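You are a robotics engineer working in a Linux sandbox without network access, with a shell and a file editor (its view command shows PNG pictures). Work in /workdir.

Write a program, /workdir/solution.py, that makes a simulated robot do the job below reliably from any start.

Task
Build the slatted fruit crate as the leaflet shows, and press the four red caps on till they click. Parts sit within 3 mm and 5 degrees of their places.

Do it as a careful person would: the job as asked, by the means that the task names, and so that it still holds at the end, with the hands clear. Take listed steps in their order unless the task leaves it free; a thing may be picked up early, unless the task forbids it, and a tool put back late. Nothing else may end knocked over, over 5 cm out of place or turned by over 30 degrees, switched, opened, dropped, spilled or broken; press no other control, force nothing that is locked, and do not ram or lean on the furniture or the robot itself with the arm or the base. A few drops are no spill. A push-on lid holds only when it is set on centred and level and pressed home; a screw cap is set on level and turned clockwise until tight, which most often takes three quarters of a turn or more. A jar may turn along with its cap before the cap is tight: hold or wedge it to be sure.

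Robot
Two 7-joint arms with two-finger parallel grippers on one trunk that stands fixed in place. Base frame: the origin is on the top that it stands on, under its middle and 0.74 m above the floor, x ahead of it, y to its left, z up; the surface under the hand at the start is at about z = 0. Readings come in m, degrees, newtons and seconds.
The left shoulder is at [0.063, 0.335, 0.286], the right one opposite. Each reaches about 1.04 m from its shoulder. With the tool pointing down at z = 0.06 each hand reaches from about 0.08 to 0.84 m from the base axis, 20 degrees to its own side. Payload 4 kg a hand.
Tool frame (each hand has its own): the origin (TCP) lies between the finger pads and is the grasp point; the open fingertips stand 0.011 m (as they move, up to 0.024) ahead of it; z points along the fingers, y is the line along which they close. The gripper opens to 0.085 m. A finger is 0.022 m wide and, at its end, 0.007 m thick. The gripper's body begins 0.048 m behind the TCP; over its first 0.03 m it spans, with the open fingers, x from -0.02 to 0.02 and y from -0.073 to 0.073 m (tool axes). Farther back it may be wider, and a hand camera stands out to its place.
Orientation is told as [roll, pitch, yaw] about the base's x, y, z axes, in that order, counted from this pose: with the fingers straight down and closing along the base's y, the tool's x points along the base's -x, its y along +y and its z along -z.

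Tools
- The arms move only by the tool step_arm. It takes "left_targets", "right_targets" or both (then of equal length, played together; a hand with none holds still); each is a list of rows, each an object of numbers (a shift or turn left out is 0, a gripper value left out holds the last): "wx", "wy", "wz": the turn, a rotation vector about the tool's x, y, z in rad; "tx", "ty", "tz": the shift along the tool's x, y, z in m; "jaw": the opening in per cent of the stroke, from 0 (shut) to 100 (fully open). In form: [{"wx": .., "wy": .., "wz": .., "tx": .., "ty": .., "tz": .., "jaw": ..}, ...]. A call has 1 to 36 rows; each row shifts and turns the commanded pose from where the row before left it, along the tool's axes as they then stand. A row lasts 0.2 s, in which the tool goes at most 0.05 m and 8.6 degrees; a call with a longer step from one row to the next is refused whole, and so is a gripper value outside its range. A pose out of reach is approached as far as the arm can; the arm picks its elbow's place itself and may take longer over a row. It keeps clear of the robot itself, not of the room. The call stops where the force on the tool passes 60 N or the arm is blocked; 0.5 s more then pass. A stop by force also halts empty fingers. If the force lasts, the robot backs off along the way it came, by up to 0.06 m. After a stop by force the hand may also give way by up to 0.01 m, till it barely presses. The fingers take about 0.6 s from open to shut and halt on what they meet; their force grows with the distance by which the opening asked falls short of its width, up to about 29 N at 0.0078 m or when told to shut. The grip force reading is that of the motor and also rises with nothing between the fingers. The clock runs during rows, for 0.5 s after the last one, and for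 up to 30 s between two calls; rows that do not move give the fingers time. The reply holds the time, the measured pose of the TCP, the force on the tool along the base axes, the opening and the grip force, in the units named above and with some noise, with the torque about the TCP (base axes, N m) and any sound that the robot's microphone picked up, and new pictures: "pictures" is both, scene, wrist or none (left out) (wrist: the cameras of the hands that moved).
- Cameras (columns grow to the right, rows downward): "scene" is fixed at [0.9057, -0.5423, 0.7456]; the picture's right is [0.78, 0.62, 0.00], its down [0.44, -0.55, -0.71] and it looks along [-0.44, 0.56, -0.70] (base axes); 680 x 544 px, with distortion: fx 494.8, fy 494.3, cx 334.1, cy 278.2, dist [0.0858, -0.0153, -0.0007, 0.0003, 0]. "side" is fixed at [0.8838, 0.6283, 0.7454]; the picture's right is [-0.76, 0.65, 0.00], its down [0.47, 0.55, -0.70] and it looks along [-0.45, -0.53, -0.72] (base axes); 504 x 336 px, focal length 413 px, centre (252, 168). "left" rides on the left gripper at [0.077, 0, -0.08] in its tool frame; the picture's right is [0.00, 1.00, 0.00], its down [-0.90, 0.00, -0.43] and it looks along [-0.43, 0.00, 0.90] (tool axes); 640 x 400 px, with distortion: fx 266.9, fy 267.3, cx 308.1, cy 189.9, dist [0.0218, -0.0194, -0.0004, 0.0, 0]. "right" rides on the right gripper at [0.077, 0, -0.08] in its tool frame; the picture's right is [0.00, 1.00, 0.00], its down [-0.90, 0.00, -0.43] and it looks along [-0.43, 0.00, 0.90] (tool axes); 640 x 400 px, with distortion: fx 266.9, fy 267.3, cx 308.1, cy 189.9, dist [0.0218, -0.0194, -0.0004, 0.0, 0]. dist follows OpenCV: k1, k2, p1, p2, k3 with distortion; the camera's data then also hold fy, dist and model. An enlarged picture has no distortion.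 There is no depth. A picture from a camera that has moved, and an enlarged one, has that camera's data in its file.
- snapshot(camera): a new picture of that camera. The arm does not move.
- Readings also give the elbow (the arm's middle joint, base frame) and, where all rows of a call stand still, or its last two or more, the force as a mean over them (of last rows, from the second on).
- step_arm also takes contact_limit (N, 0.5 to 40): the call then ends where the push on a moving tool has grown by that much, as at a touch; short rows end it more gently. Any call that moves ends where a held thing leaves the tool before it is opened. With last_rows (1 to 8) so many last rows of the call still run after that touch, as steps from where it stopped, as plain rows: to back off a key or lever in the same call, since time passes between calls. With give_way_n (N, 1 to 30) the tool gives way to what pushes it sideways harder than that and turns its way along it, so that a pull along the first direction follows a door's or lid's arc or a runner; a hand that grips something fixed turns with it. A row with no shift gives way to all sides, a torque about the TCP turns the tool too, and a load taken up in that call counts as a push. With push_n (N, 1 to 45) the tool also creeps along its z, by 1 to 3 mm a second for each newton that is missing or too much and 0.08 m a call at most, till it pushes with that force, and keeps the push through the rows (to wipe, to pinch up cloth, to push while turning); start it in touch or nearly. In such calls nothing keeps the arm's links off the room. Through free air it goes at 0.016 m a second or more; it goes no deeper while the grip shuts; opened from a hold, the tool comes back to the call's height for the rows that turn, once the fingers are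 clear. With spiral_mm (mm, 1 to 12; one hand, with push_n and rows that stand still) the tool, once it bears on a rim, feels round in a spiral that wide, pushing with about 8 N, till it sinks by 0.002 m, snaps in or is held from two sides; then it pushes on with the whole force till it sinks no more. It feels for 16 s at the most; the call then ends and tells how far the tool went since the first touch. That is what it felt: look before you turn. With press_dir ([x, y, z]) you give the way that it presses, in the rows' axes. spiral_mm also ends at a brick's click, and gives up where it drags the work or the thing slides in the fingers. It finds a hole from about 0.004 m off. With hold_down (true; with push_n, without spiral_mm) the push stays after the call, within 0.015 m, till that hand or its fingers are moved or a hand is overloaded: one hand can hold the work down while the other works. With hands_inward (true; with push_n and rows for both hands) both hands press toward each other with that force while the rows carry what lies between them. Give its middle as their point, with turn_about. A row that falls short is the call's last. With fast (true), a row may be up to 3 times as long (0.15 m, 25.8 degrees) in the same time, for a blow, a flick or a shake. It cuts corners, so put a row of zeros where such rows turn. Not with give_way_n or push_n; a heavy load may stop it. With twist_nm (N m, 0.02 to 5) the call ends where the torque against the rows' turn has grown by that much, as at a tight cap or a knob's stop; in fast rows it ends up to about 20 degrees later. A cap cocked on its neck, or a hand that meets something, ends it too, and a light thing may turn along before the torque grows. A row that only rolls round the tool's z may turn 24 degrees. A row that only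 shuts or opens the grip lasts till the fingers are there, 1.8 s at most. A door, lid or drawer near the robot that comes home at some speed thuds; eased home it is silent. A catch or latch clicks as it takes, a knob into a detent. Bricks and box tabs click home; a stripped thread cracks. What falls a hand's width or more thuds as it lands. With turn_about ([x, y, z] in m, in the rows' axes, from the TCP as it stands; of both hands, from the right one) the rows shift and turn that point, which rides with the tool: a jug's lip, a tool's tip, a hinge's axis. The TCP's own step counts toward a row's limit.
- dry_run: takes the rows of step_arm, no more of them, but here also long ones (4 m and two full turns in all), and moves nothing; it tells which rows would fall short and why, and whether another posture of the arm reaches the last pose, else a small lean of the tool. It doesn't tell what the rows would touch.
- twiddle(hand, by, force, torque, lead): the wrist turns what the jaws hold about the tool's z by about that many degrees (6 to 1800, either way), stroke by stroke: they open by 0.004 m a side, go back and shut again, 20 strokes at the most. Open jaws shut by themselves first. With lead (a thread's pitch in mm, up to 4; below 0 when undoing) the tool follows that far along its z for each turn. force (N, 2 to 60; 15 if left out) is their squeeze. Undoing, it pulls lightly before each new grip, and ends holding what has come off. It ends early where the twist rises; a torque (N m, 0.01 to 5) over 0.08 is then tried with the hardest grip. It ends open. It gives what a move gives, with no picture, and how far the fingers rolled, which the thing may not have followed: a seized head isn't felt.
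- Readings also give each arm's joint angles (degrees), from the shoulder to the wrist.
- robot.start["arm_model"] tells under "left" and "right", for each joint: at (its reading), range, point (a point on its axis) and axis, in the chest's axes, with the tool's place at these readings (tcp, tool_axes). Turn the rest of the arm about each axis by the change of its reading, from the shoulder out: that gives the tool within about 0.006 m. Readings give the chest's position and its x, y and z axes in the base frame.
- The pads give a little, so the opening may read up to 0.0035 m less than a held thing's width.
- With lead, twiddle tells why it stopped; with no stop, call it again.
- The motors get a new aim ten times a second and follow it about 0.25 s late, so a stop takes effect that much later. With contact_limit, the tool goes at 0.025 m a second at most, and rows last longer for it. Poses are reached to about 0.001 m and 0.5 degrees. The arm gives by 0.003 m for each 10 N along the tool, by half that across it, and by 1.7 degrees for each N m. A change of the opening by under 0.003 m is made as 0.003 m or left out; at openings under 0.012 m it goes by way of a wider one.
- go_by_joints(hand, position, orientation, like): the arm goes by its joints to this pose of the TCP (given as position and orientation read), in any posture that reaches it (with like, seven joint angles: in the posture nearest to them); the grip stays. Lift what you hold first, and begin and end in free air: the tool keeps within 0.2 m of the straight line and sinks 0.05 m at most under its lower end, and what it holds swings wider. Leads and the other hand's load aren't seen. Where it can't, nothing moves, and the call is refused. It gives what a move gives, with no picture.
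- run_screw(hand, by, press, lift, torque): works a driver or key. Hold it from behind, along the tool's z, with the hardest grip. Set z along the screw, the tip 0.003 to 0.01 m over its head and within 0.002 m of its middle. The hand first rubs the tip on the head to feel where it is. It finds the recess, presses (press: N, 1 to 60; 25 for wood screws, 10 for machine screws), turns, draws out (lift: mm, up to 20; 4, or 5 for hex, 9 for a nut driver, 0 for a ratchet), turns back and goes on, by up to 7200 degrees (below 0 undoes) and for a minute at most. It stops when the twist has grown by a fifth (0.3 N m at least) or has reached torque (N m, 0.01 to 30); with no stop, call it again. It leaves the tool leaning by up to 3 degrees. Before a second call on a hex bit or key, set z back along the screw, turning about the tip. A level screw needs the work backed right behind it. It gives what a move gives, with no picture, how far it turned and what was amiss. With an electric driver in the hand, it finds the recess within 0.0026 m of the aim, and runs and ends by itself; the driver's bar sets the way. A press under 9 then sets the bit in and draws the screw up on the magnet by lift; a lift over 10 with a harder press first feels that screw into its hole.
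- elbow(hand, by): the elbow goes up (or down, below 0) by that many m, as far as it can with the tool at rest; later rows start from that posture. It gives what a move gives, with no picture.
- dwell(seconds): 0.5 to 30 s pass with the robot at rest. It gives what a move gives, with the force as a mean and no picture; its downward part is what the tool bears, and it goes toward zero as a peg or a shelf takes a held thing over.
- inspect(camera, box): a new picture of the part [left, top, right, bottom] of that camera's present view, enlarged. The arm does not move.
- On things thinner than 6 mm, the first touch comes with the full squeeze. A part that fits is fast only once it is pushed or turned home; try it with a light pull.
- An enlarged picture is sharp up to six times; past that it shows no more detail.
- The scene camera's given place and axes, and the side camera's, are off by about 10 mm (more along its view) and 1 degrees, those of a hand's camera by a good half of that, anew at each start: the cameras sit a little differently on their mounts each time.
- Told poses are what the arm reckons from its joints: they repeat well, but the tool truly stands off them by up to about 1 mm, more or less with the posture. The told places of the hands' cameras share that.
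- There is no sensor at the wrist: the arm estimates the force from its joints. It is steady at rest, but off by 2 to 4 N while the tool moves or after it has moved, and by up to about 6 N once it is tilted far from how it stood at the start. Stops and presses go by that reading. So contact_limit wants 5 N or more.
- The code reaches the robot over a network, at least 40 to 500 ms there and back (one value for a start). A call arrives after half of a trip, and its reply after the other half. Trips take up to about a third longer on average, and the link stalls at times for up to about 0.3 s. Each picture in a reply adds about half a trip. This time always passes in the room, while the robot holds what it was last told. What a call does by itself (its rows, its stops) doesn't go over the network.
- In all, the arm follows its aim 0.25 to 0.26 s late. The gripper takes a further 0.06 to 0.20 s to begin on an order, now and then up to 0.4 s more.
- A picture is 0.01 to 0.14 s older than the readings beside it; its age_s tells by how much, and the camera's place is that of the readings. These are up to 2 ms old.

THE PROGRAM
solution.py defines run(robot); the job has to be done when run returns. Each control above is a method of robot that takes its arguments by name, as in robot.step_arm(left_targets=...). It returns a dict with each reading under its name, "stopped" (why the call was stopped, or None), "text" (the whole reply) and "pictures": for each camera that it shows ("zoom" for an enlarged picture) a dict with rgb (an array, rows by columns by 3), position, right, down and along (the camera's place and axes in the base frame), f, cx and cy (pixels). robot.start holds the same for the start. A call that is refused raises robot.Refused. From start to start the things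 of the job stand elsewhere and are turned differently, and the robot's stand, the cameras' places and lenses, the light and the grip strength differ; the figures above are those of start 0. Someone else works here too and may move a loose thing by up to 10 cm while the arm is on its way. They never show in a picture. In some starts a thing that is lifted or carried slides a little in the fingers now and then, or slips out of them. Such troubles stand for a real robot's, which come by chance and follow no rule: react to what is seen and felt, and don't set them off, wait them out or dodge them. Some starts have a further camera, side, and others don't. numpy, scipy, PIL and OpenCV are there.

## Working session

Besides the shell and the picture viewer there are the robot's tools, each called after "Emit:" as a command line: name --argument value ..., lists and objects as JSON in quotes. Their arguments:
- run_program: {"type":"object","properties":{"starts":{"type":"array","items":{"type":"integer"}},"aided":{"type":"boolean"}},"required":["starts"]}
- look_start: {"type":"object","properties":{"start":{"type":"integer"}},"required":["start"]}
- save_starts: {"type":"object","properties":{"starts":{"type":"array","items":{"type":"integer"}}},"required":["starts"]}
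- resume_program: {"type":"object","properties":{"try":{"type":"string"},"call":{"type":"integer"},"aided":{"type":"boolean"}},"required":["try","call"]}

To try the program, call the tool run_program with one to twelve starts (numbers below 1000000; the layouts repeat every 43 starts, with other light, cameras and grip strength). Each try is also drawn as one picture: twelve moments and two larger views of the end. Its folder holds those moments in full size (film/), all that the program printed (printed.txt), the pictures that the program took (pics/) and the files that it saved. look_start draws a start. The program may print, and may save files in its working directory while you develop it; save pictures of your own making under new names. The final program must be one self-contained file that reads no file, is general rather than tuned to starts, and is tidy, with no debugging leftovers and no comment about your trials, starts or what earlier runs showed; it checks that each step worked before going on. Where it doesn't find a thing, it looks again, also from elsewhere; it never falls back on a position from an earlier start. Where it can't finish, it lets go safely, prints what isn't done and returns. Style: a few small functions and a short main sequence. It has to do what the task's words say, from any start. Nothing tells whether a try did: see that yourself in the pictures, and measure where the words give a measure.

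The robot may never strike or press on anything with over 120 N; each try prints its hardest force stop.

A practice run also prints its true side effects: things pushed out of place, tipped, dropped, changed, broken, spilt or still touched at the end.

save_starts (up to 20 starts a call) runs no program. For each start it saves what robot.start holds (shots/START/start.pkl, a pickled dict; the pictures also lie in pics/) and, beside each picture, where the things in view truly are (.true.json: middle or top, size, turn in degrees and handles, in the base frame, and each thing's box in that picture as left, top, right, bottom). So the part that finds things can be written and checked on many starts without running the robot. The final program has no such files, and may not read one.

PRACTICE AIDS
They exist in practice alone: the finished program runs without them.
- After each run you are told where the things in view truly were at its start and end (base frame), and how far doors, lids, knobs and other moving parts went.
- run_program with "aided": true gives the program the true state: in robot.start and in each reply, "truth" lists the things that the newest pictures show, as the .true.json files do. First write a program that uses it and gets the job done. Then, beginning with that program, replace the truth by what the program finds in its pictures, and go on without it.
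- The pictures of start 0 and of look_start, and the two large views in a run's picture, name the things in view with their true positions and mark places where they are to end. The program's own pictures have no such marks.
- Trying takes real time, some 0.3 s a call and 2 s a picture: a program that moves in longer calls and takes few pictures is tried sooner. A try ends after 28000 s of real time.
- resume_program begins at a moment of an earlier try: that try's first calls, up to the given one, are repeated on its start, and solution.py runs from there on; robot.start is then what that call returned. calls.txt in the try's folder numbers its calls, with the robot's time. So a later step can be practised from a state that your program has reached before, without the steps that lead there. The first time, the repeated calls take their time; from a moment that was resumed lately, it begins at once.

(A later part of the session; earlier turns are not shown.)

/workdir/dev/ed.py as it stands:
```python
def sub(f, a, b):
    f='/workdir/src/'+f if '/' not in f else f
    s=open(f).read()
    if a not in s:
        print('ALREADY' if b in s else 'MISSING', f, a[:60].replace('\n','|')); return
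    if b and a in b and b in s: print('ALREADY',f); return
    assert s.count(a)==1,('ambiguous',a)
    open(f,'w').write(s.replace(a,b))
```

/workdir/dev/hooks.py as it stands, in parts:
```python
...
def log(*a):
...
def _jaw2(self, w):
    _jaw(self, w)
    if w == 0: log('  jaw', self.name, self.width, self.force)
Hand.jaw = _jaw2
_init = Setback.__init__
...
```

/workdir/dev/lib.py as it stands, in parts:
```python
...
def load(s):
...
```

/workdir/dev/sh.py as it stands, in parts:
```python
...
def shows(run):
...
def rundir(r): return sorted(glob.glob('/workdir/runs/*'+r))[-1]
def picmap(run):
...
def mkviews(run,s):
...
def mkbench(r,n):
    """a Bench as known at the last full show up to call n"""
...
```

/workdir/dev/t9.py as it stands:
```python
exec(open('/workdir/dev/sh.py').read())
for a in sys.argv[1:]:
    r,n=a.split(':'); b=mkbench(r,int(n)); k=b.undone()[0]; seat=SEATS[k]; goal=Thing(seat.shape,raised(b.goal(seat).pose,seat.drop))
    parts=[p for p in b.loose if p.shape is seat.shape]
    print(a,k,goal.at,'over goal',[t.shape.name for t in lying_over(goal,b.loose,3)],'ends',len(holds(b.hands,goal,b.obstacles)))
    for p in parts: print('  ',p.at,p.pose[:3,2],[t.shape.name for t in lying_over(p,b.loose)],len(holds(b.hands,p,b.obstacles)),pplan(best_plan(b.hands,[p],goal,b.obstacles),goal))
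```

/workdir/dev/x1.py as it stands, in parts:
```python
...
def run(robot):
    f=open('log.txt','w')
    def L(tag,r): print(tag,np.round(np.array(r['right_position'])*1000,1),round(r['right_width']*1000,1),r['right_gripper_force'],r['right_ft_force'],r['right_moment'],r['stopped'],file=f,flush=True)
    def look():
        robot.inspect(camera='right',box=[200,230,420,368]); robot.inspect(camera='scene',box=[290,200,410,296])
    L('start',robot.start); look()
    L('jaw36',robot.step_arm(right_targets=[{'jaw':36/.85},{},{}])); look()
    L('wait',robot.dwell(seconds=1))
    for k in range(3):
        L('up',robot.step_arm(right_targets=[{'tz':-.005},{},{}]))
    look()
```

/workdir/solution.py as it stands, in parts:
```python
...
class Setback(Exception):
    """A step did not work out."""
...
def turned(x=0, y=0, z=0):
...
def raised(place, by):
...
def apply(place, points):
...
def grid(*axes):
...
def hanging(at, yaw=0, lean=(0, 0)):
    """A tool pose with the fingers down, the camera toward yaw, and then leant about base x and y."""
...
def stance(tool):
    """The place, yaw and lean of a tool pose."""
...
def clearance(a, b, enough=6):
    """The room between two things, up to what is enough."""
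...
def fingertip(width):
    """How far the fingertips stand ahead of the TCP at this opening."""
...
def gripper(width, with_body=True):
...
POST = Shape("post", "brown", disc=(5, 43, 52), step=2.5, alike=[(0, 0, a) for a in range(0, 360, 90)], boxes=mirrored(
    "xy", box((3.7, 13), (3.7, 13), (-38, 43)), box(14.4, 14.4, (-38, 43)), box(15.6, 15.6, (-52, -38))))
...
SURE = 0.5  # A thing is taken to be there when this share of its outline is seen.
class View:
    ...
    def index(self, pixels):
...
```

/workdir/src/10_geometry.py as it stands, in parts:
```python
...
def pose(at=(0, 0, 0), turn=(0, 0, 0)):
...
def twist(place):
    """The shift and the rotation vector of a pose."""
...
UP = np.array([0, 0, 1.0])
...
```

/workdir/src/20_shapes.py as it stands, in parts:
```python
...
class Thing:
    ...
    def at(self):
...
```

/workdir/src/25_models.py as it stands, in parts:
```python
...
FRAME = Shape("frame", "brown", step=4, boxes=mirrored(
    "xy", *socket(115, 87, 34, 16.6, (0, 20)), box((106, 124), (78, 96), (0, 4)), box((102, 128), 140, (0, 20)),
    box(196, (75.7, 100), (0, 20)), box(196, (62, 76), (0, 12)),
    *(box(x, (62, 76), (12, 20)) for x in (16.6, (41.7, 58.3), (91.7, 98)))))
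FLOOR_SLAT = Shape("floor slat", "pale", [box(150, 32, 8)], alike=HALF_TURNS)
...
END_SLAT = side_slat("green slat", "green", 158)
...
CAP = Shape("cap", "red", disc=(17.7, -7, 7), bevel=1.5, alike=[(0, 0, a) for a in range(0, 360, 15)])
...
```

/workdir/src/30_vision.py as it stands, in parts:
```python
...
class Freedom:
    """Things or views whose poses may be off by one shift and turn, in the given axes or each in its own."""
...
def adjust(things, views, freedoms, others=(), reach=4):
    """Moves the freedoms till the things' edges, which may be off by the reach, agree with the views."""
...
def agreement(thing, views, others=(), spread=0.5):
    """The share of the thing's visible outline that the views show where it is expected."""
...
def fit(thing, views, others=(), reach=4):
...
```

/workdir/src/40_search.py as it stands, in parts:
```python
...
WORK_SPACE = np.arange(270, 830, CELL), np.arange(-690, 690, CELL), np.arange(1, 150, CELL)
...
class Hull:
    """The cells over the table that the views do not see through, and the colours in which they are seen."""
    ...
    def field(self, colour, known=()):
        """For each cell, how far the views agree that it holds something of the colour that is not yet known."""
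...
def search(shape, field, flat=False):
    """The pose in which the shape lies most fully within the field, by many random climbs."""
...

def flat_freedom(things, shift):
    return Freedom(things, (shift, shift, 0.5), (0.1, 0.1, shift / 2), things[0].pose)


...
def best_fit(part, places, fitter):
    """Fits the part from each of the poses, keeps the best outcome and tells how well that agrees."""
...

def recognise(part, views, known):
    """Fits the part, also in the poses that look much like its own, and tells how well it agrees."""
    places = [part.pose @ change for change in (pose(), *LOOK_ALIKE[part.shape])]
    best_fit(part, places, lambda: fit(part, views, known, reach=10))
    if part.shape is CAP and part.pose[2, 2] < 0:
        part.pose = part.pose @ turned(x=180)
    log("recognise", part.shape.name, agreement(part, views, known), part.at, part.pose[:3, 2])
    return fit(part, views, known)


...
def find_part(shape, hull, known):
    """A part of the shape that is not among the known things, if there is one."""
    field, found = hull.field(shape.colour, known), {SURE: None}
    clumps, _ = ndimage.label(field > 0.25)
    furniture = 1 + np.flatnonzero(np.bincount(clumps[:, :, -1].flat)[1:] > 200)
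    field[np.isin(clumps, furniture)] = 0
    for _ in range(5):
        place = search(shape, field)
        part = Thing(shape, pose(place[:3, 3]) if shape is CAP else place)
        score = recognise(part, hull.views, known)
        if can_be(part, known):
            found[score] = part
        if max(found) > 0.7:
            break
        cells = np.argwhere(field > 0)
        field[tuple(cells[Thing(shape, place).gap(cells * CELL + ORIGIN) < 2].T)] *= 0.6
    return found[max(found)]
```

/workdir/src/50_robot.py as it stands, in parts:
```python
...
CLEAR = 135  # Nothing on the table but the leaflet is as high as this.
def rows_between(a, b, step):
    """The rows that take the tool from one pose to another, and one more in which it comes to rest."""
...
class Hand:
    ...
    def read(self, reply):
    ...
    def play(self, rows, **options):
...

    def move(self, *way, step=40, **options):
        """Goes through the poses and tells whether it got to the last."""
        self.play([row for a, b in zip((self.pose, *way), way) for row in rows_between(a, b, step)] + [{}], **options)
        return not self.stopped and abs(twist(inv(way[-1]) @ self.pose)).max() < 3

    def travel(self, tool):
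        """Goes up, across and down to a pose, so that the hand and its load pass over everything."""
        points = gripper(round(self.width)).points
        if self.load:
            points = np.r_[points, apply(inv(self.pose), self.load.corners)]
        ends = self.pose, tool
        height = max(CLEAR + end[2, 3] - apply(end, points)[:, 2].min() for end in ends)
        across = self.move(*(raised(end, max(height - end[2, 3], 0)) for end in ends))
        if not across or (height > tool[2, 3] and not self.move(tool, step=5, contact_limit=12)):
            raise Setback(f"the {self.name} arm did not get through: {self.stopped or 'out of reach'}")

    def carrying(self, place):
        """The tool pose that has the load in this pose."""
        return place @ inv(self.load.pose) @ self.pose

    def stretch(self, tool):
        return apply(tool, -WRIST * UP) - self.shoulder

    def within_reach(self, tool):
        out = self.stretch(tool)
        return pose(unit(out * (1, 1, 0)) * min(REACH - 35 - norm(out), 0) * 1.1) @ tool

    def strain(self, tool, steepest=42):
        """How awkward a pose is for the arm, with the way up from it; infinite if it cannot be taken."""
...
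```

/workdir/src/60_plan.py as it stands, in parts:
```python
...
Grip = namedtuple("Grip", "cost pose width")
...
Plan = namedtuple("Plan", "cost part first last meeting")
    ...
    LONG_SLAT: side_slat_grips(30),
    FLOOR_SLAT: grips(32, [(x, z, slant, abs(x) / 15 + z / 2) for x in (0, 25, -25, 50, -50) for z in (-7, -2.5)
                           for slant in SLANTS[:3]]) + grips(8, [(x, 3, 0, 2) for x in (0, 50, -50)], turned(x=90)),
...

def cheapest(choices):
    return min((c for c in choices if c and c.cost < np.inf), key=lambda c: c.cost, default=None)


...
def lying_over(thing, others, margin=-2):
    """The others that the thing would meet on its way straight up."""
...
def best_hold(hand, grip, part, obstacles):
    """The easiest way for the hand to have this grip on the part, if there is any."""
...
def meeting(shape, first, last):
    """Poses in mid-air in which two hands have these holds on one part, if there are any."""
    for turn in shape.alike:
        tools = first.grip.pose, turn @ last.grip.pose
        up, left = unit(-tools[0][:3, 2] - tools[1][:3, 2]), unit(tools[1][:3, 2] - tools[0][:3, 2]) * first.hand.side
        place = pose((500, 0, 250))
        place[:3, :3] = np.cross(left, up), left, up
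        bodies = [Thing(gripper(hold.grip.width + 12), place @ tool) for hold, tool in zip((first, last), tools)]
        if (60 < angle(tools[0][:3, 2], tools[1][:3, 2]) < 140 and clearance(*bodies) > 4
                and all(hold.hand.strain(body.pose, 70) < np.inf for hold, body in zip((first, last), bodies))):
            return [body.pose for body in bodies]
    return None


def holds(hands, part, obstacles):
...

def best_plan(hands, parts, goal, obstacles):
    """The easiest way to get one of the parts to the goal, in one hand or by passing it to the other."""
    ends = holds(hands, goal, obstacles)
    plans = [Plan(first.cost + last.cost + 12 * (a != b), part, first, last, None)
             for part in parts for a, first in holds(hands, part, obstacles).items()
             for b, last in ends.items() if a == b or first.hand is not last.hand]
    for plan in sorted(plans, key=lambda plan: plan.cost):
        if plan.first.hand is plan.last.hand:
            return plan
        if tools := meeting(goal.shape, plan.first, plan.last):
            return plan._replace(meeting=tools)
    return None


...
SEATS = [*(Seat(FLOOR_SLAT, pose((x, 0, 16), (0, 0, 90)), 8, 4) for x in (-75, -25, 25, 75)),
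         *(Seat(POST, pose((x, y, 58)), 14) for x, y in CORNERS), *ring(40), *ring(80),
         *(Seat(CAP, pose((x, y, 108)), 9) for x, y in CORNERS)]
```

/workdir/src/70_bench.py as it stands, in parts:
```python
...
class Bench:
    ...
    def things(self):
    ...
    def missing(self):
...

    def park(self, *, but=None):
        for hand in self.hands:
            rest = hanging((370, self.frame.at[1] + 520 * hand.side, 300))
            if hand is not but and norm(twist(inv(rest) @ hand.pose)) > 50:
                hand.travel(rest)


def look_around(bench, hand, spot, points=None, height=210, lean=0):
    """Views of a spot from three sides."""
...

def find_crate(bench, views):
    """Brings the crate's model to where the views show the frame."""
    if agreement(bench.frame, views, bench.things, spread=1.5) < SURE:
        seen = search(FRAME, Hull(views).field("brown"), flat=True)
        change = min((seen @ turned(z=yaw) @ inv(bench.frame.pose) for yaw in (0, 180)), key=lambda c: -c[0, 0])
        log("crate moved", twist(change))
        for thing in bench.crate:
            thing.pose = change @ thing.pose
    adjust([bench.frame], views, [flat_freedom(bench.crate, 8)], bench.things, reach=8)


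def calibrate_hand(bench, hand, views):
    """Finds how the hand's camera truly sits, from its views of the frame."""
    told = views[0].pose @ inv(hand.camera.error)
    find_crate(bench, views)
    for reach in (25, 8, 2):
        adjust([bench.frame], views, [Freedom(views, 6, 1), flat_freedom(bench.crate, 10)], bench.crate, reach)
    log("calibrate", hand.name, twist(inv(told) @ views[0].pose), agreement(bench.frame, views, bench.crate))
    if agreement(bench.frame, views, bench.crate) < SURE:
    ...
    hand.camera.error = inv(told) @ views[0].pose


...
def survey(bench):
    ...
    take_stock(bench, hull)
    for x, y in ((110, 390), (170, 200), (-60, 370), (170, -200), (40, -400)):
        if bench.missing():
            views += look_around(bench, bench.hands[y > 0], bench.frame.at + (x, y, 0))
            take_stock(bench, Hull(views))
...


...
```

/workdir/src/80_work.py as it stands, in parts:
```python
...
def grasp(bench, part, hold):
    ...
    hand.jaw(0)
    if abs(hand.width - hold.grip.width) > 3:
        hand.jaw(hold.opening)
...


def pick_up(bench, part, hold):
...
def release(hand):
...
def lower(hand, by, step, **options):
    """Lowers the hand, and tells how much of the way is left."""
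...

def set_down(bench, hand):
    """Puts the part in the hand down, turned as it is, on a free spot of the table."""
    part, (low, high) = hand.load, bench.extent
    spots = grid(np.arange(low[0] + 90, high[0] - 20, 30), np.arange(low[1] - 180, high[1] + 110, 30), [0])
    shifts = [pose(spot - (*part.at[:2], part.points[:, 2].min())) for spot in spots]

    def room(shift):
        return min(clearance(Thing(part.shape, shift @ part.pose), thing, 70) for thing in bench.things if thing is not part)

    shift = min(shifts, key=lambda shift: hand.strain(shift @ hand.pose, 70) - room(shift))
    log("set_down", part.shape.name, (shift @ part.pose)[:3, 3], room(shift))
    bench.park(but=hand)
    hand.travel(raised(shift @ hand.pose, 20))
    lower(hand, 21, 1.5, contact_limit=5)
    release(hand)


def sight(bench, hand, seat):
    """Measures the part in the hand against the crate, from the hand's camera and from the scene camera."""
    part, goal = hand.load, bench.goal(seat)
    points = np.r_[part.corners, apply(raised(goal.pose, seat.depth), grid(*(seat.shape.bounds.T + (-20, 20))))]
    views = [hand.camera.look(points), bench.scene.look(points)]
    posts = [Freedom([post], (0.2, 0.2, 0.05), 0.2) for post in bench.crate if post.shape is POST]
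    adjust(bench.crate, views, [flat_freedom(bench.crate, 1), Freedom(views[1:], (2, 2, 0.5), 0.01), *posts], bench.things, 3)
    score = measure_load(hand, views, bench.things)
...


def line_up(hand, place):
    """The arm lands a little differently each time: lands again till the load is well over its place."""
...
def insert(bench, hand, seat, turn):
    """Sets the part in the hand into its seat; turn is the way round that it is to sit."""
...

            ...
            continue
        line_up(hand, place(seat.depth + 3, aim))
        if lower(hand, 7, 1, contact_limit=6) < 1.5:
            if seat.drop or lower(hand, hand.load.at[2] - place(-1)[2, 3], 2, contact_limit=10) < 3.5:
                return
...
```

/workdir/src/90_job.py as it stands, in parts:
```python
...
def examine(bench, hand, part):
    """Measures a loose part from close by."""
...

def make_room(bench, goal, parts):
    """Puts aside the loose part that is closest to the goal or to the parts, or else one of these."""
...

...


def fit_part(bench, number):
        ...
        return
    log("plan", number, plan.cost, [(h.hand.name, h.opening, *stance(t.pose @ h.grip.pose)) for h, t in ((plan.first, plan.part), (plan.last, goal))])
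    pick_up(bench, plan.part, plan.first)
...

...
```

```bash
cd /workdir && ./L 016_start3 143 173 "line_up" | head -16; for a in "9 293 303" "10 288 298" "12 452 465"; do set -- $a; ./L 016_start$1 $2 $3 "line_up|check|^ |Trace|^<|^$|During|Type" ; done; python3 dev/sh.py 016_start3 160 173
```

```text
[145] recognise floor slat 0.84 [570.29 -393.32 14.76] [-0. -0. 1.]
[145] plan 3 7.31 [('right', 44, ([570.28, -393.35, 35.83]), -2.07, ([0.08, -0.01])), ('right', 36, ([487.91, -11.47, 37.39]), 5.54, ([0.22, 0.06]))]
[149] grasp floor slat [570.63 -393.65 14.6 ] 0.66
[151] jaw right 32.1 [0.5 -0.2 -0.1]
[156] sight floor slat slip [0.25 0.14 -4. 0. 1.27 0.09] [0.81 0.74 0.85 0.97]
[159] sight floor slat slip [0.7 0.03 -5.48 -0.01 -0.35 0.17] [0.79 0.95 0.76 0.95]
[164] lower 7 [-0.08 -0.41 -0.9 ] [-0.6 0.5 2.1]
[173] check 0 0.8 [-0.38 -0.21 -1.23 1.1 -0.11 -0.16]
[173] check 1 0.84 [-0.42 -0. -1.47 0.3 -0.2 -0.05]
[173] check 2 0.98 [-0.59 -1.06 -1.75 -0.1 -0.15 0.32]
[173] check 3 0.21 [-0.01 -0.5 0.29 -0.04 0.31 -0.24]
[173] SETBACK a floor slat is not in its seat
[173] Traceback (most recent call last):
 File "solution.py", line 1181, in run
 build(bench)
 ~~~~~^^^^^^^
[293] recognise green slat 0.99 [651.56 50.57 20.8 ] [-0. -0. 1.]
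[293] MAKE ROOM green slat [651.56 50.57 20.8 ] 40
[297] grasp green slat [651.98 50.64 20.83] 0.98
[299] jaw left 6.1 [0.7 0.8 1.5]
[300] set_down green slat [651.33 50.69 20.02] 70
[302] reply stopped in row 19 (left hand): the held thing left the tool
[303] SETBACK the green slat slipped out of the fingers
[303] end 1046 real s; cpu 87
[288] recognise green slat 0.99 [474.98 380.43 21.21] [0. 0. 1.]
[288] MAKE ROOM green slat [474.74 179.86 28.52] 34.63
[293] grasp green slat [473.78 180.05 28.49] 0.94
[295] jaw right 6.0 [1.3 2.1 0.3]
[296] set_down green slat [564.53 -639.7 20.29] 70
[297] reply stopped in row 23 (right hand): the held thing left the tool heard: thud
[298] SETBACK the green slat slipped out of the fingers
[298] end 1087 real s; cpu 100
[457] recognise green slat 0.99 [473.57 329.89 28.09] [-0. -0. 1.]
[457] plan 12 1.41 [('left', 18, ([473.51, 327.88, 47.53]), -89.84, ([0.04, -0.19])), ('left', 18, ([654.35, 43.6 , 99.77]), -82.25, ([-0.15, 0.22]))]
[461] grasp green slat [473.29 330.36 28.31] 0.98
[463] jaw left 6.1 [0.6 0.3 1. ]
[464] reply stopped in row 10 (left hand): the held thing left the tool
[465] SETBACK the green slat slipped out of the fingers
[465] end 1496 real s; cpu 135
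```

View /workdir/v/a.png

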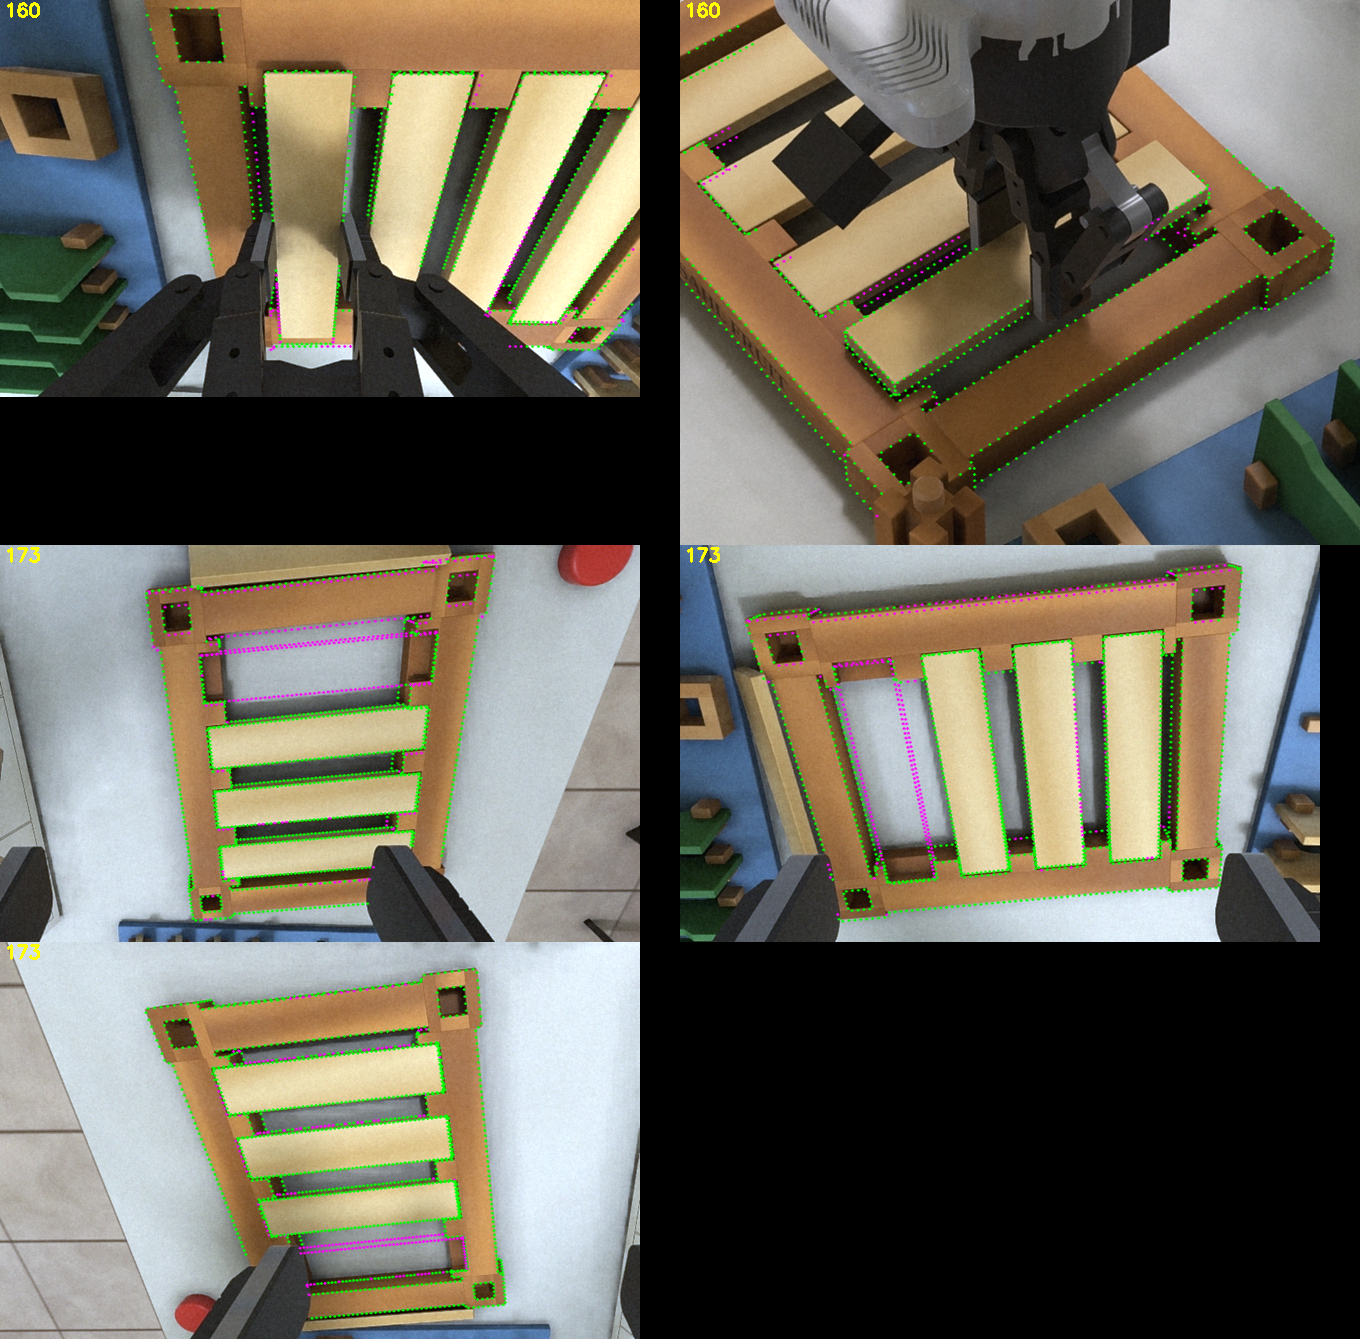

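```bash
cd /workdir && cat > dev/t10.py <<'EOF'
exec(open('/workdir/dev/sh.py').read())
for r in sys.argv[1:]:
    run=rundir(r); s=[s for s in shows(run) if s['tag']=='survey'][0]
    V,T,O=mkviews(run,s); pm=picmap(run)
    zs=[l.split('] [')[0].split()[-1] for l in open(run+'/log.txt') if 'recognise floor' in l.replace(' ]',']')][:3]
    print(r,zs)
    for h in (0,1):
        W=V[6*h:6*h+6]; P0=[v.pose.copy() for v in W]; f0=W[0].f; out=[]
        for k in (0.98,0.99,0.995,1,1.005,1.01,1.02):
            for v,p in zip(W,P0): v.pose=p.copy(); v.f=f0*k
            fr=Thing(FRAME,pose(T[0].at*(1,1,0),twist(T[0].pose)[3:]*UP))
            for reach in (8,3,2,2): adjust([fr],W,[Freedom(W,6,1),Freedom([fr],(10,10,.001),(.001,.001,5),fr.pose)],T[1:],reach)
            out.append(agreement(fr,W,T[1:],.05))
            if k==1:
                sl=[Thing(t.shape,t.pose) for t in T if t.shape is (END_SLAT if h else FLOOR_SLAT)]
                for t in sl: fit(t,W,[o for o in T if o.shape is not t.shape]+sl)
                z=np.array([t.at[2] for t in sl])
        print('   ',np.array(out),z)
EOF
OMP_NUM_THREADS=1 python3 dev/t10.py 016_start1 016_start3 016_start4 016_start6 016_start9 016_start12
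```

```text
016_start1 ['19.53', '19.06', '19.06']
    [0.89 0.91 0.91 0.91 0.91 0.91 0.9 ] [20.02 20.01 20.11 20.16]
    [0.95 0.96 0.96 0.96 0.96 0.96 0.96] [27.72 28.52 28.55 28.28]
016_start3 ['14.85', '14.65', '14.58']
    [0.78 0.8  0.81 0.8  0.8  0.8  0.8 ] [20.13 20.36 20.32 20.17]
    [0.91 0.92 0.92 0.92 0.92 0.92 0.89] [27.21 28.53 28.49 28.68]
016_start4 ['21.6', '21.18', '20.83']
    [0.9  0.92 0.92 0.92 0.92 0.91 0.91] [20.25 20.22 20.33 20.19]
    [0.89 0.89 0.89 0.89 0.89 0.89 0.89] [28.24 28.77 28.65 28.74]
016_start6 ['20.68', '21.', '20.85']
    [0.9  0.91 0.92 0.92 0.92 0.92 0.91] [20.38 20.6  20.73 20.49]
    [0.86 0.87 0.88 0.88 0.88 0.88 0.87] [27.55 28.9  28.65 28.99]
016_start9 ['17.77', '17.8', '18.36']
    [0.91 0.92 0.92 0.92 0.92 0.92 0.9 ] [20.13 20.23 20.38 20.1 ]
    [0.85 0.86 0.86 0.86 0.86 0.87 0.86] [27.88 28.5  28.55 28.64]
016_start12 ['21.51', '21.19', '21.4']
    [0.9  0.92 0.92 0.93 0.93 0.93 0.92] [20.41 20.44 20.43 20.42]
    [0.87 0.87 0.87 0.87 0.87 0.87 0.86] [27.61 28.46 28.27 28.68]
```

```bash
cd /workdir && python3 - <<'EOF'
import sys; sys.path.insert(0,'/workdir/dev')
from ed import sub
def between(f,a,b,new):
    f='/workdir/src/'+f; s=open(f).read(); i=s.index(a); j=s.index(b,i) if b else len(s); open(f,'w').write(s[:i]+new+s[j:])
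open('/workdir/dev/ed.py','a').write('''
def between(f,a,b,new):
    f='/workdir/src/'+f; s=open(f).read(); i=s.index(a); j=s.index(b,i) if b else len(s); open(f,'w').write(s[:i]+new+s[j:])
''')
between('50_robot.py','    def move(self','    def carrying','''    def move(self, *way, step=40, **options):
        """Goes through the poses and tells whether it was not stopped."""
        self.play([row for a, b in zip((self.pose, *way), way) for row in rows_between(a, b, step)] + [{}], **options)
        return not self.stopped

    def arrive(self, *way, **options):
        """Goes through the poses, and makes up for what it is off at the last."""
        for leg in (way, way[-1:], way[-1:]):
            if not self.move(*leg, **options):
                break
            if abs(twist(inv(way[-1]) @ self.pose)).max() < 3:
                return
            log("short", self.name, twist(inv(way[-1]) @ self.pose), *stance(way[-1]))
        raise Setback(f"the {self.name} arm did not get through: {self.stopped or 'out of reach'}")

    def travel(self, tool):
        """Goes up, across and down to a pose, so that the hand and its load pass over everything."""
        points = gripper(round(self.width)).points
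        if self.load:
            points = np.r_[points, apply(inv(self.pose), self.load.corners)]
        ends = self.pose, tool
        height = max(CLEAR + end[2, 3] - apply(end, points)[:, 2].min() for end in ends)
        self.arrive(*(raised(end, max(height - end[2, 3], 0)) for end in ends))
        if height > tool[2, 3]:
            self.arrive(tool, step=5, contact_limit=12)

''')
sub('40_search.py','''    return Freedom(things, (shift, shift, 0.5), (0.1, 0.1, shift / 2), things[0].pose)''','''    return Freedom(things, (shift, shift, rise), (0.001, 0.001, shift / 2), things[0].pose)''')
sub('40_search.py','def flat_freedom(things, shift):','def flat_freedom(things, shift, rise=0.001):')
sub('80_work.py','flat_freedom(bench.crate, 1)','flat_freedom(bench.crate, 1, 0.5)')
sub('40_search.py','''    best_fit(part, places, lambda: fit(part, views, known, reach=10))
''','''    best_fit(part, places, lambda: fit(part, views, known, reach=10) - on_its_peg(part))
''')
sub('40_search.py','''def recognise(''','''def on_its_peg(part):
    return part.shape is POST and part.pose[2, 2] < -0.95


def recognise(''')
sub('40_search.py','''    clumps, _ = ndimage.label(field > 0.25)
''','''    sides = [thing.at[1] for thing in known if thing.shape.colour == "blue"]
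    field[:, (WORK_SPACE[1] < min(sides) - 300) | (WORK_SPACE[1] > max(sides) + 300)] = 0
    clumps, _ = ndimage.label(field > 0.25)
''')
between('70_bench.py','def find_crate','    log("calibrate"','''def find_crate(bench, views, *freedoms):
    """Brings the crate's model, flat on the table, to where the views show the frame."""
    ahead, reaches = bench.frame.pose[:3, 0], (8, 2)
    place = pose(bench.frame.at * (1, 1, 0), np.degrees(np.arctan2(ahead[1], ahead[0])) * UP)
    if agreement(bench.frame, views, bench.things, spread=1.5) < SURE:
        place, reaches = search(FRAME, Hull(views).field("brown"), flat=True), (25, 25, 8, 2)
        place = place @ turned(z=180 * (place[:3, 0] @ ahead < 0))
        log("searched", twist(inv(bench.frame.pose) @ place))
    change = place @ inv(bench.frame.pose)
    for thing in bench.crate:
        thing.pose = change @ thing.pose
    for reach in reaches:
        adjust([bench.frame], views, [flat_freedom(bench.crate, 10), *freedoms], bench.things, reach)


def calibrate_hand(bench, hand, views):
    """Finds how the hand's camera truly sits, from its views of the frame."""
    told = views[0].pose @ inv(hand.camera.error)
    find_crate(bench, views, Freedom(views, 6, 1))
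''')
sub('60_plan.py','place = pose((500, 0, 250))','place = pose((500, 0, 200))')
sub('60_plan.py','''def cheapest(''','''def pinches(part):
    """Grips from straight above across whatever stands out of the part, however it lies."""
    for yaw, x, depth in product(range(-90, 91, 15), (0, 30, -30, 60, -60), (20, 12, 7, 4.5)):
        above = hanging(part.at, yaw) @ pose((x, 0, 0))
        points = apply(inv(above), part.points)
        points = points[abs(points[:, 0]) < 12]
        if len(points) and np.ptp(points[:, 0]) > 16 and (width := round(np.ptp(points[:, 1]))) < 45:
            tool = above @ pose((0, points[:, 1].min() + width / 2, points[:, 2].min() + depth - fingertip(width)))
            yield Grip(abs(x) / 10 + 30 / depth + width / 2, inv(part.pose) @ tool, width)


def cheapest(''')
sub('80_work.py','if abs(hand.width - hold.grip.width) > 3:','if hand.width < hold.grip.width - 3:')
sub('80_work.py','contact_limit=10) < 3.5:','contact_limit=10) < 5:')
between('80_work.py','def set_down','def sight','''def set_down(bench, hand):
    """Puts the part in the hand down on a free spot of the table."""
    part, (low, high) = hand.load, bench.extent
    foot, body = pose((*part.at[:2], part.points[:, 2].min())), Thing(gripper(hand.hold.opening), hand.pose)
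    spots = grid(np.arange(low[0] + 110, high[0] - 20, 35), np.arange(low[1] - 90, high[1] + 100, 35), [0])

    def room(shift):
        moved = [Thing(thing.shape, shift @ thing.pose) for thing in (part, body)]
        to_edge = np.minimum(moved[0].corners - low + (0, 170, 0), high + (30, 170, 0) - moved[0].corners)[:, :2].min()
        return min(to_edge, *(clearance(a, b, 50) for a in moved for b in bench.things if b is not part))

    shift = min((pose(spot, yaw * UP) @ inv(foot) for spot in spots for yaw in (0, 90, -90)),
                key=lambda shift: hand.strain(shift @ hand.pose, 70) - room(shift))
    log("set_down", part.shape.name, (shift @ part.pose)[:3, 3], room(shift))
    bench.park(but=hand)
    hand.travel(raised(shift @ hand.pose, 30))
    lower(hand, 31, 1.5, contact_limit=5)
    release(hand)


''')
between('90_job.py','def make_room','    log("plan"','''def put_aside(bench, parts):
    """Moves the first of the parts that can be pinched to a free spot."""
    for part in parts:
        hold = cheapest(best_hold(hand, grip, part, bench.obstacles) for grip in pinches(part) for hand in bench.hands)
        if hold and not lying_over(part, bench.loose):
            log("MAKE ROOM", part.shape.name, part.at, hold.cost, hold.opening)
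            pick_up(bench, part, hold._replace(grip=hold.grip._replace(width=6)))
            set_down(bench, hold.hand)
            return


def choose_plan(bench, goal):
    """Finds a way to bring a part to the goal; where there is none, it makes room instead."""
    in_the_way = lying_over(goal, bench.loose, 3 if holds(bench.hands, goal, bench.obstacles) else 40)
    parts = [part for part in in_the_way or bench.loose if part.shape is goal.shape]
    rough = {part: best_plan(bench.hands, part, goal, bench.obstacles) for part in parts}
    for part in sorted(parts, key=lambda part: rough[part].cost if rough[part] else np.inf):
        examine(bench, rough[part].first.hand if rough[part] else bench.hand_for(part.at), part)
        plan = best_plan(bench.hands, part, goal, bench.obstacles)
        if plan and len(in_the_way) < 2 and not lying_over(part, bench.loose):
            return plan
    neighbours = [thing for part in in_the_way + parts for thing in bench.loose if clearance(thing, part, 20) < 20]
    put_aside(bench, dict.fromkeys(in_the_way + parts + neighbours))
    raise Setback(f"there is no way to get a {goal.shape.name} to its seat")


def fit_part(bench, number):
    seat = SEATS[number]
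    goal = Thing(seat.shape, raised(bench.goal(seat).pose, seat.drop))
    plan = choose_plan(bench, goal)
''')
between('60_plan.py','def best_plan','    for plan in sorted','''def best_plan(hands, part, goal, obstacles):
    """The easiest way to get the part to the goal, in one hand or by passing it to the other."""
    plans = [Plan(first.cost + last.cost + 12 * (a != b), part, first, last, None) for (a, first), (b, last)
             in product(holds(hands, part, obstacles).items(), holds(hands, goal, obstacles).items())
             if a == b or first.hand is not last.hand]
''')
sub('60_plan.py','''by passing it to the other."""
''','''by passing it to the other."""
    obstacles = [thing for thing in obstacles if thing is not part]
''')
sub('70_bench.py','''    def park(''','''    def hand_for(self, spot):
        return min(self.hands, key=lambda hand: norm(hand.shoulder - spot))

    def park(''')
sub('70_bench.py','''    for x, y in ((110, 390), (170, 200), (-60, 370), (170, -200), (40, -400)):
        if bench.missing():
            views += look_around(bench, bench.hands[y > 0], bench.frame.at + (x, y, 0))''','''    for spot in bench.frame.at + [(110, 390, 0), (170, 200, 0), (-60, 370, 0), (170, -200, 0), (40, -400, 0)]:
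        if bench.missing():
            views += look_around(bench, bench.hand_for(spot), spot)''')
sub('/workdir/dev/hooks.py',"""    if w == 0: log('  jaw', self.name, self.width, self.force)""","""    if w == 0: log('  jaw', self.name, self.width, self.force)
    elif abs(self.width - w) > 1: log('  JAW OFF', self.name, w, self.width)""")
EOF
./mk; cp solution.py /tmp/next.py; sed -i 's/best_plan(b.hands,\[p\]/best_plan(b.hands,p/' dev/t9.py; sed -i 's/|moved|/|JAW|/' E; cp dev/x1.py solution.py; sed -i "s/box=\[290,200,410,296\]/box=[250,200,450,360]/; s/range(3)/range(5)/" solution.py
```

```text
(no output)
```

Emit:
resume_program --try "016_start3" --call 165

```text
start 3: the program ran to its end; ended at 398 s after 13 calls; force stops 0; side effects: crate floor1 is still touched; crate frame is still touched; picture: runs/017_start3/film.png
truly, at the start (base frame, m): crate bottom frame middle [0.495, -0.084, 0.01], turned -85.0 degrees; floor slat middle [0.568, -0.447, 0.02], turned 88.0 degrees; corner post middle [0.6, 0.106, 0.06], turned -76.0 degrees; long side slat middle [0.458, -0.362, 0.028], turned 88.0 degrees; green end slat middle [0.459, 0.18, 0.028], turned 90.0 degrees; floor slat middle [0.57, -0.393, 0.02], turned 88.0 degrees; corner post middle [0.623, 0.318, 0.052], turned -179.0 degrees; long side slat middle [0.423, -0.361, 0.028], turned 88.0 degrees; green end slat middle [0.425, 0.18, 0.028], turned 90.0 degrees; floor slat middle [0.572, -0.339, 0.02], turned 88.0 degrees; corner post middle [0.476, 0.216, 0.053], turned 123.0 degrees; long side slat middle [0.388, -0.36, 0.028], turned 88.0 degrees; green end slat middle [0.39, 0.18, 0.028], turned 90.0 degrees; floor slat middle [0.574, -0.286, 0.02], turned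 88.0 degrees; corner post middle [0.579, 0.308, 0.052], turned -88.0 degrees; long side slat middle [0.353, -0.359, 0.028], turned 88.0 degrees
truly, at the end (base frame, m): crate bottom frame middle [0.496, -0.082, 0.024], turned -84.0 degrees; floor slat middle [0.493, -0.058, 0.032], turned 96.0 degrees; corner post middle [0.6, 0.106, 0.06], turned -76.0 degrees; long side slat middle [0.458, -0.362, 0.028], turned 88.0 degrees; green end slat middle [0.459, 0.18, 0.028], turned 90.0 degrees; floor slat middle [0.488, -0.009, 0.042], turned 96.0 degrees; corner post middle [0.623, 0.318, 0.052], turned -179.0 degrees; long side slat middle [0.423, -0.361, 0.028], turned 88.0 degrees; green end slat middle [0.425, 0.18, 0.028], turned 90.0 degrees; floor slat middle [0.498, -0.107, 0.027], turned 96.0 degrees; corner post middle [0.476, 0.216, 0.053], turned 123.0 degrees; long side slat middle [0.388, -0.36, 0.028], turned 88.0 degrees; green end slat middle [0.39, 0.18, 0.028], turned 90.0 degrees; floor slat middle [0.504, -0.157, 0.022], turned 96.0 degrees; corner post middle [0.579, 0.308, 0.052], turned -88.0 degrees; long side slat middle [0.353, -0.359, 0.028], turned 88.0 degrees
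```

```bash
cd /workdir && cat runs/017_start3/log.txt; sed -n 163,170p runs/016_start3/calls.txt;  python3 mont.py v/a.png 2 0.8 $(ls runs/017_start3/pics/*zoom.png | tail -4)
```

```text
start [488.3 -12.   34.6] 36.3 0.0 [-2.1, -1.2, 1.6] [0.07, -0.26, 0.01] None
jaw36 [488.3 -12.   34.6] 36.3 0.1 [-2.4, -1.6, 1.4] [0.05, -0.27, 0.03] None
wait [488.3 -12.   34.6] 36.3 0.1 [-2.1, -1.6, 1.2] [0.06, -0.27, 0.04] None
up [488.  -12.1  39.1] 36.3 0.0 [-1.7, -1.3, -2.9] [0.13, -0.26, 0.01] None
up [488.  -12.1  43.7] 36.3 0.1 [-0.5, -1.0, -4.0] [0.07, -0.08, -0.02] None
up [487.7 -12.1  48.7] 36.3 0.0 [0.1, -0.9, -5.1] [0.21, 0.09, -0.09] None
up [488.2 -11.8  53.4] 36.3 0.0 [-0.6, -0.7, -4.4] [0.26, -0.02, -0.03] None
up [488.9 -12.5  58.9] 36.3 0.1 [-1.1, 0.0, -4.3] [0.17, -0.18, -0.06] None
163 383.6 s step_arm
164 386.2 s step_arm
165 387.8 s step_arm
166 390.1 s step_arm
167 393.9 s step_arm
168 395.7 s step_arm
169 395.9 s inspect
170 399.8 s step_arm
```

```bash
cd /workdir && python3 - <<'EOF'
import sys; sys.path.insert(0,'/workdir/dev')
from ed import *
sub('60_plan.py','for z in (-7, -2.5)','for z in (-7, -1.5)')
sub('80_work.py','''        line_up(hand, place(seat.depth + 3, aim))
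''','''        body = Thing(gripper(hand.hold.grip.width + 2), hand.carrying(place(seat.drop)))
        if min(clearance(body, thing) for thing in bench.crate) < 0:
            raise Setback(f"the {seat.shape.name} has slid too far in the fingers")
        line_up(hand, place(seat.depth + 3, aim))
''')
EOF
./mk; cat > dev/t11.py <<'EOF'
exec(open('/workdir/dev/sh.py').read())
b=mkbench('016_start1',130)
for p in b.loose:
    if p.shape in (POST,CAP):
        t=time.time(); h=cheapest(best_hold(hand, grip, p, b.obstacles) for grip in pinches(p) for hand in b.hands)
        print(p.shape.name,p.at,h and (h.hand.name,h.opening,h.grip.width,round(h.cost,1),stance(p.pose@h.grip.pose)),round(time.time()-t,1))
EOF
OMP_NUM_THREADS=1 timeout 250 python3 dev/t11.py | sed 's/array//g; s/np.float64//g'
```

```text
post [534.98 305.98  61.12] ('left', 38, 26, (16.0), (([534.98, 306.19, 117.18]), (0.0), ([-0.,  0.]))) 0.8
post [499.11 393.85  55.5 ] ('left', 39, 27, (16.5), (([499.08, 393.97, 111.51]), (15.0), ([-0., -0.]))) 0.6
post [563.17 394.88  50.6 ] ('left', 41, 29, (17.5), (([563.17, 394.66, 106.46]), (0.0), ([-0., -0.]))) 0.6
post [494.03 126.93  32.47] ('left', 40, 28, (17.1), (([494.18, 127.02,  49.58]), (-59.999999999999986), ([-0.,  0.]))) 1.5
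cap [609.97 217.95  13.64] ('left', 47, 35, (23.3), (([609.93, 218.18,  37.04]), (0.0003229068731513962), ([-0.03, -0.09]))) 4.5
cap [626.03 158.98   5.64] ('left', 47, 35, (23.9), (([626.21, 158.98,  28.96]), (-89.99999999999999), ([0., 0.]))) 8.2
cap [614.88 305.95  13.67] ('left', 47, 35, (23.3), (([615.05, 306.12,  37.12]), (-45.0), ([-0.,  0.]))) 7.1
cap [614.85 358.09  13.67] ('left', 48, 36, (23.0), (([614.82, 358.06,  33.07]), (-45.000000000000014), ([-0.,  0.]))) 7.1
```

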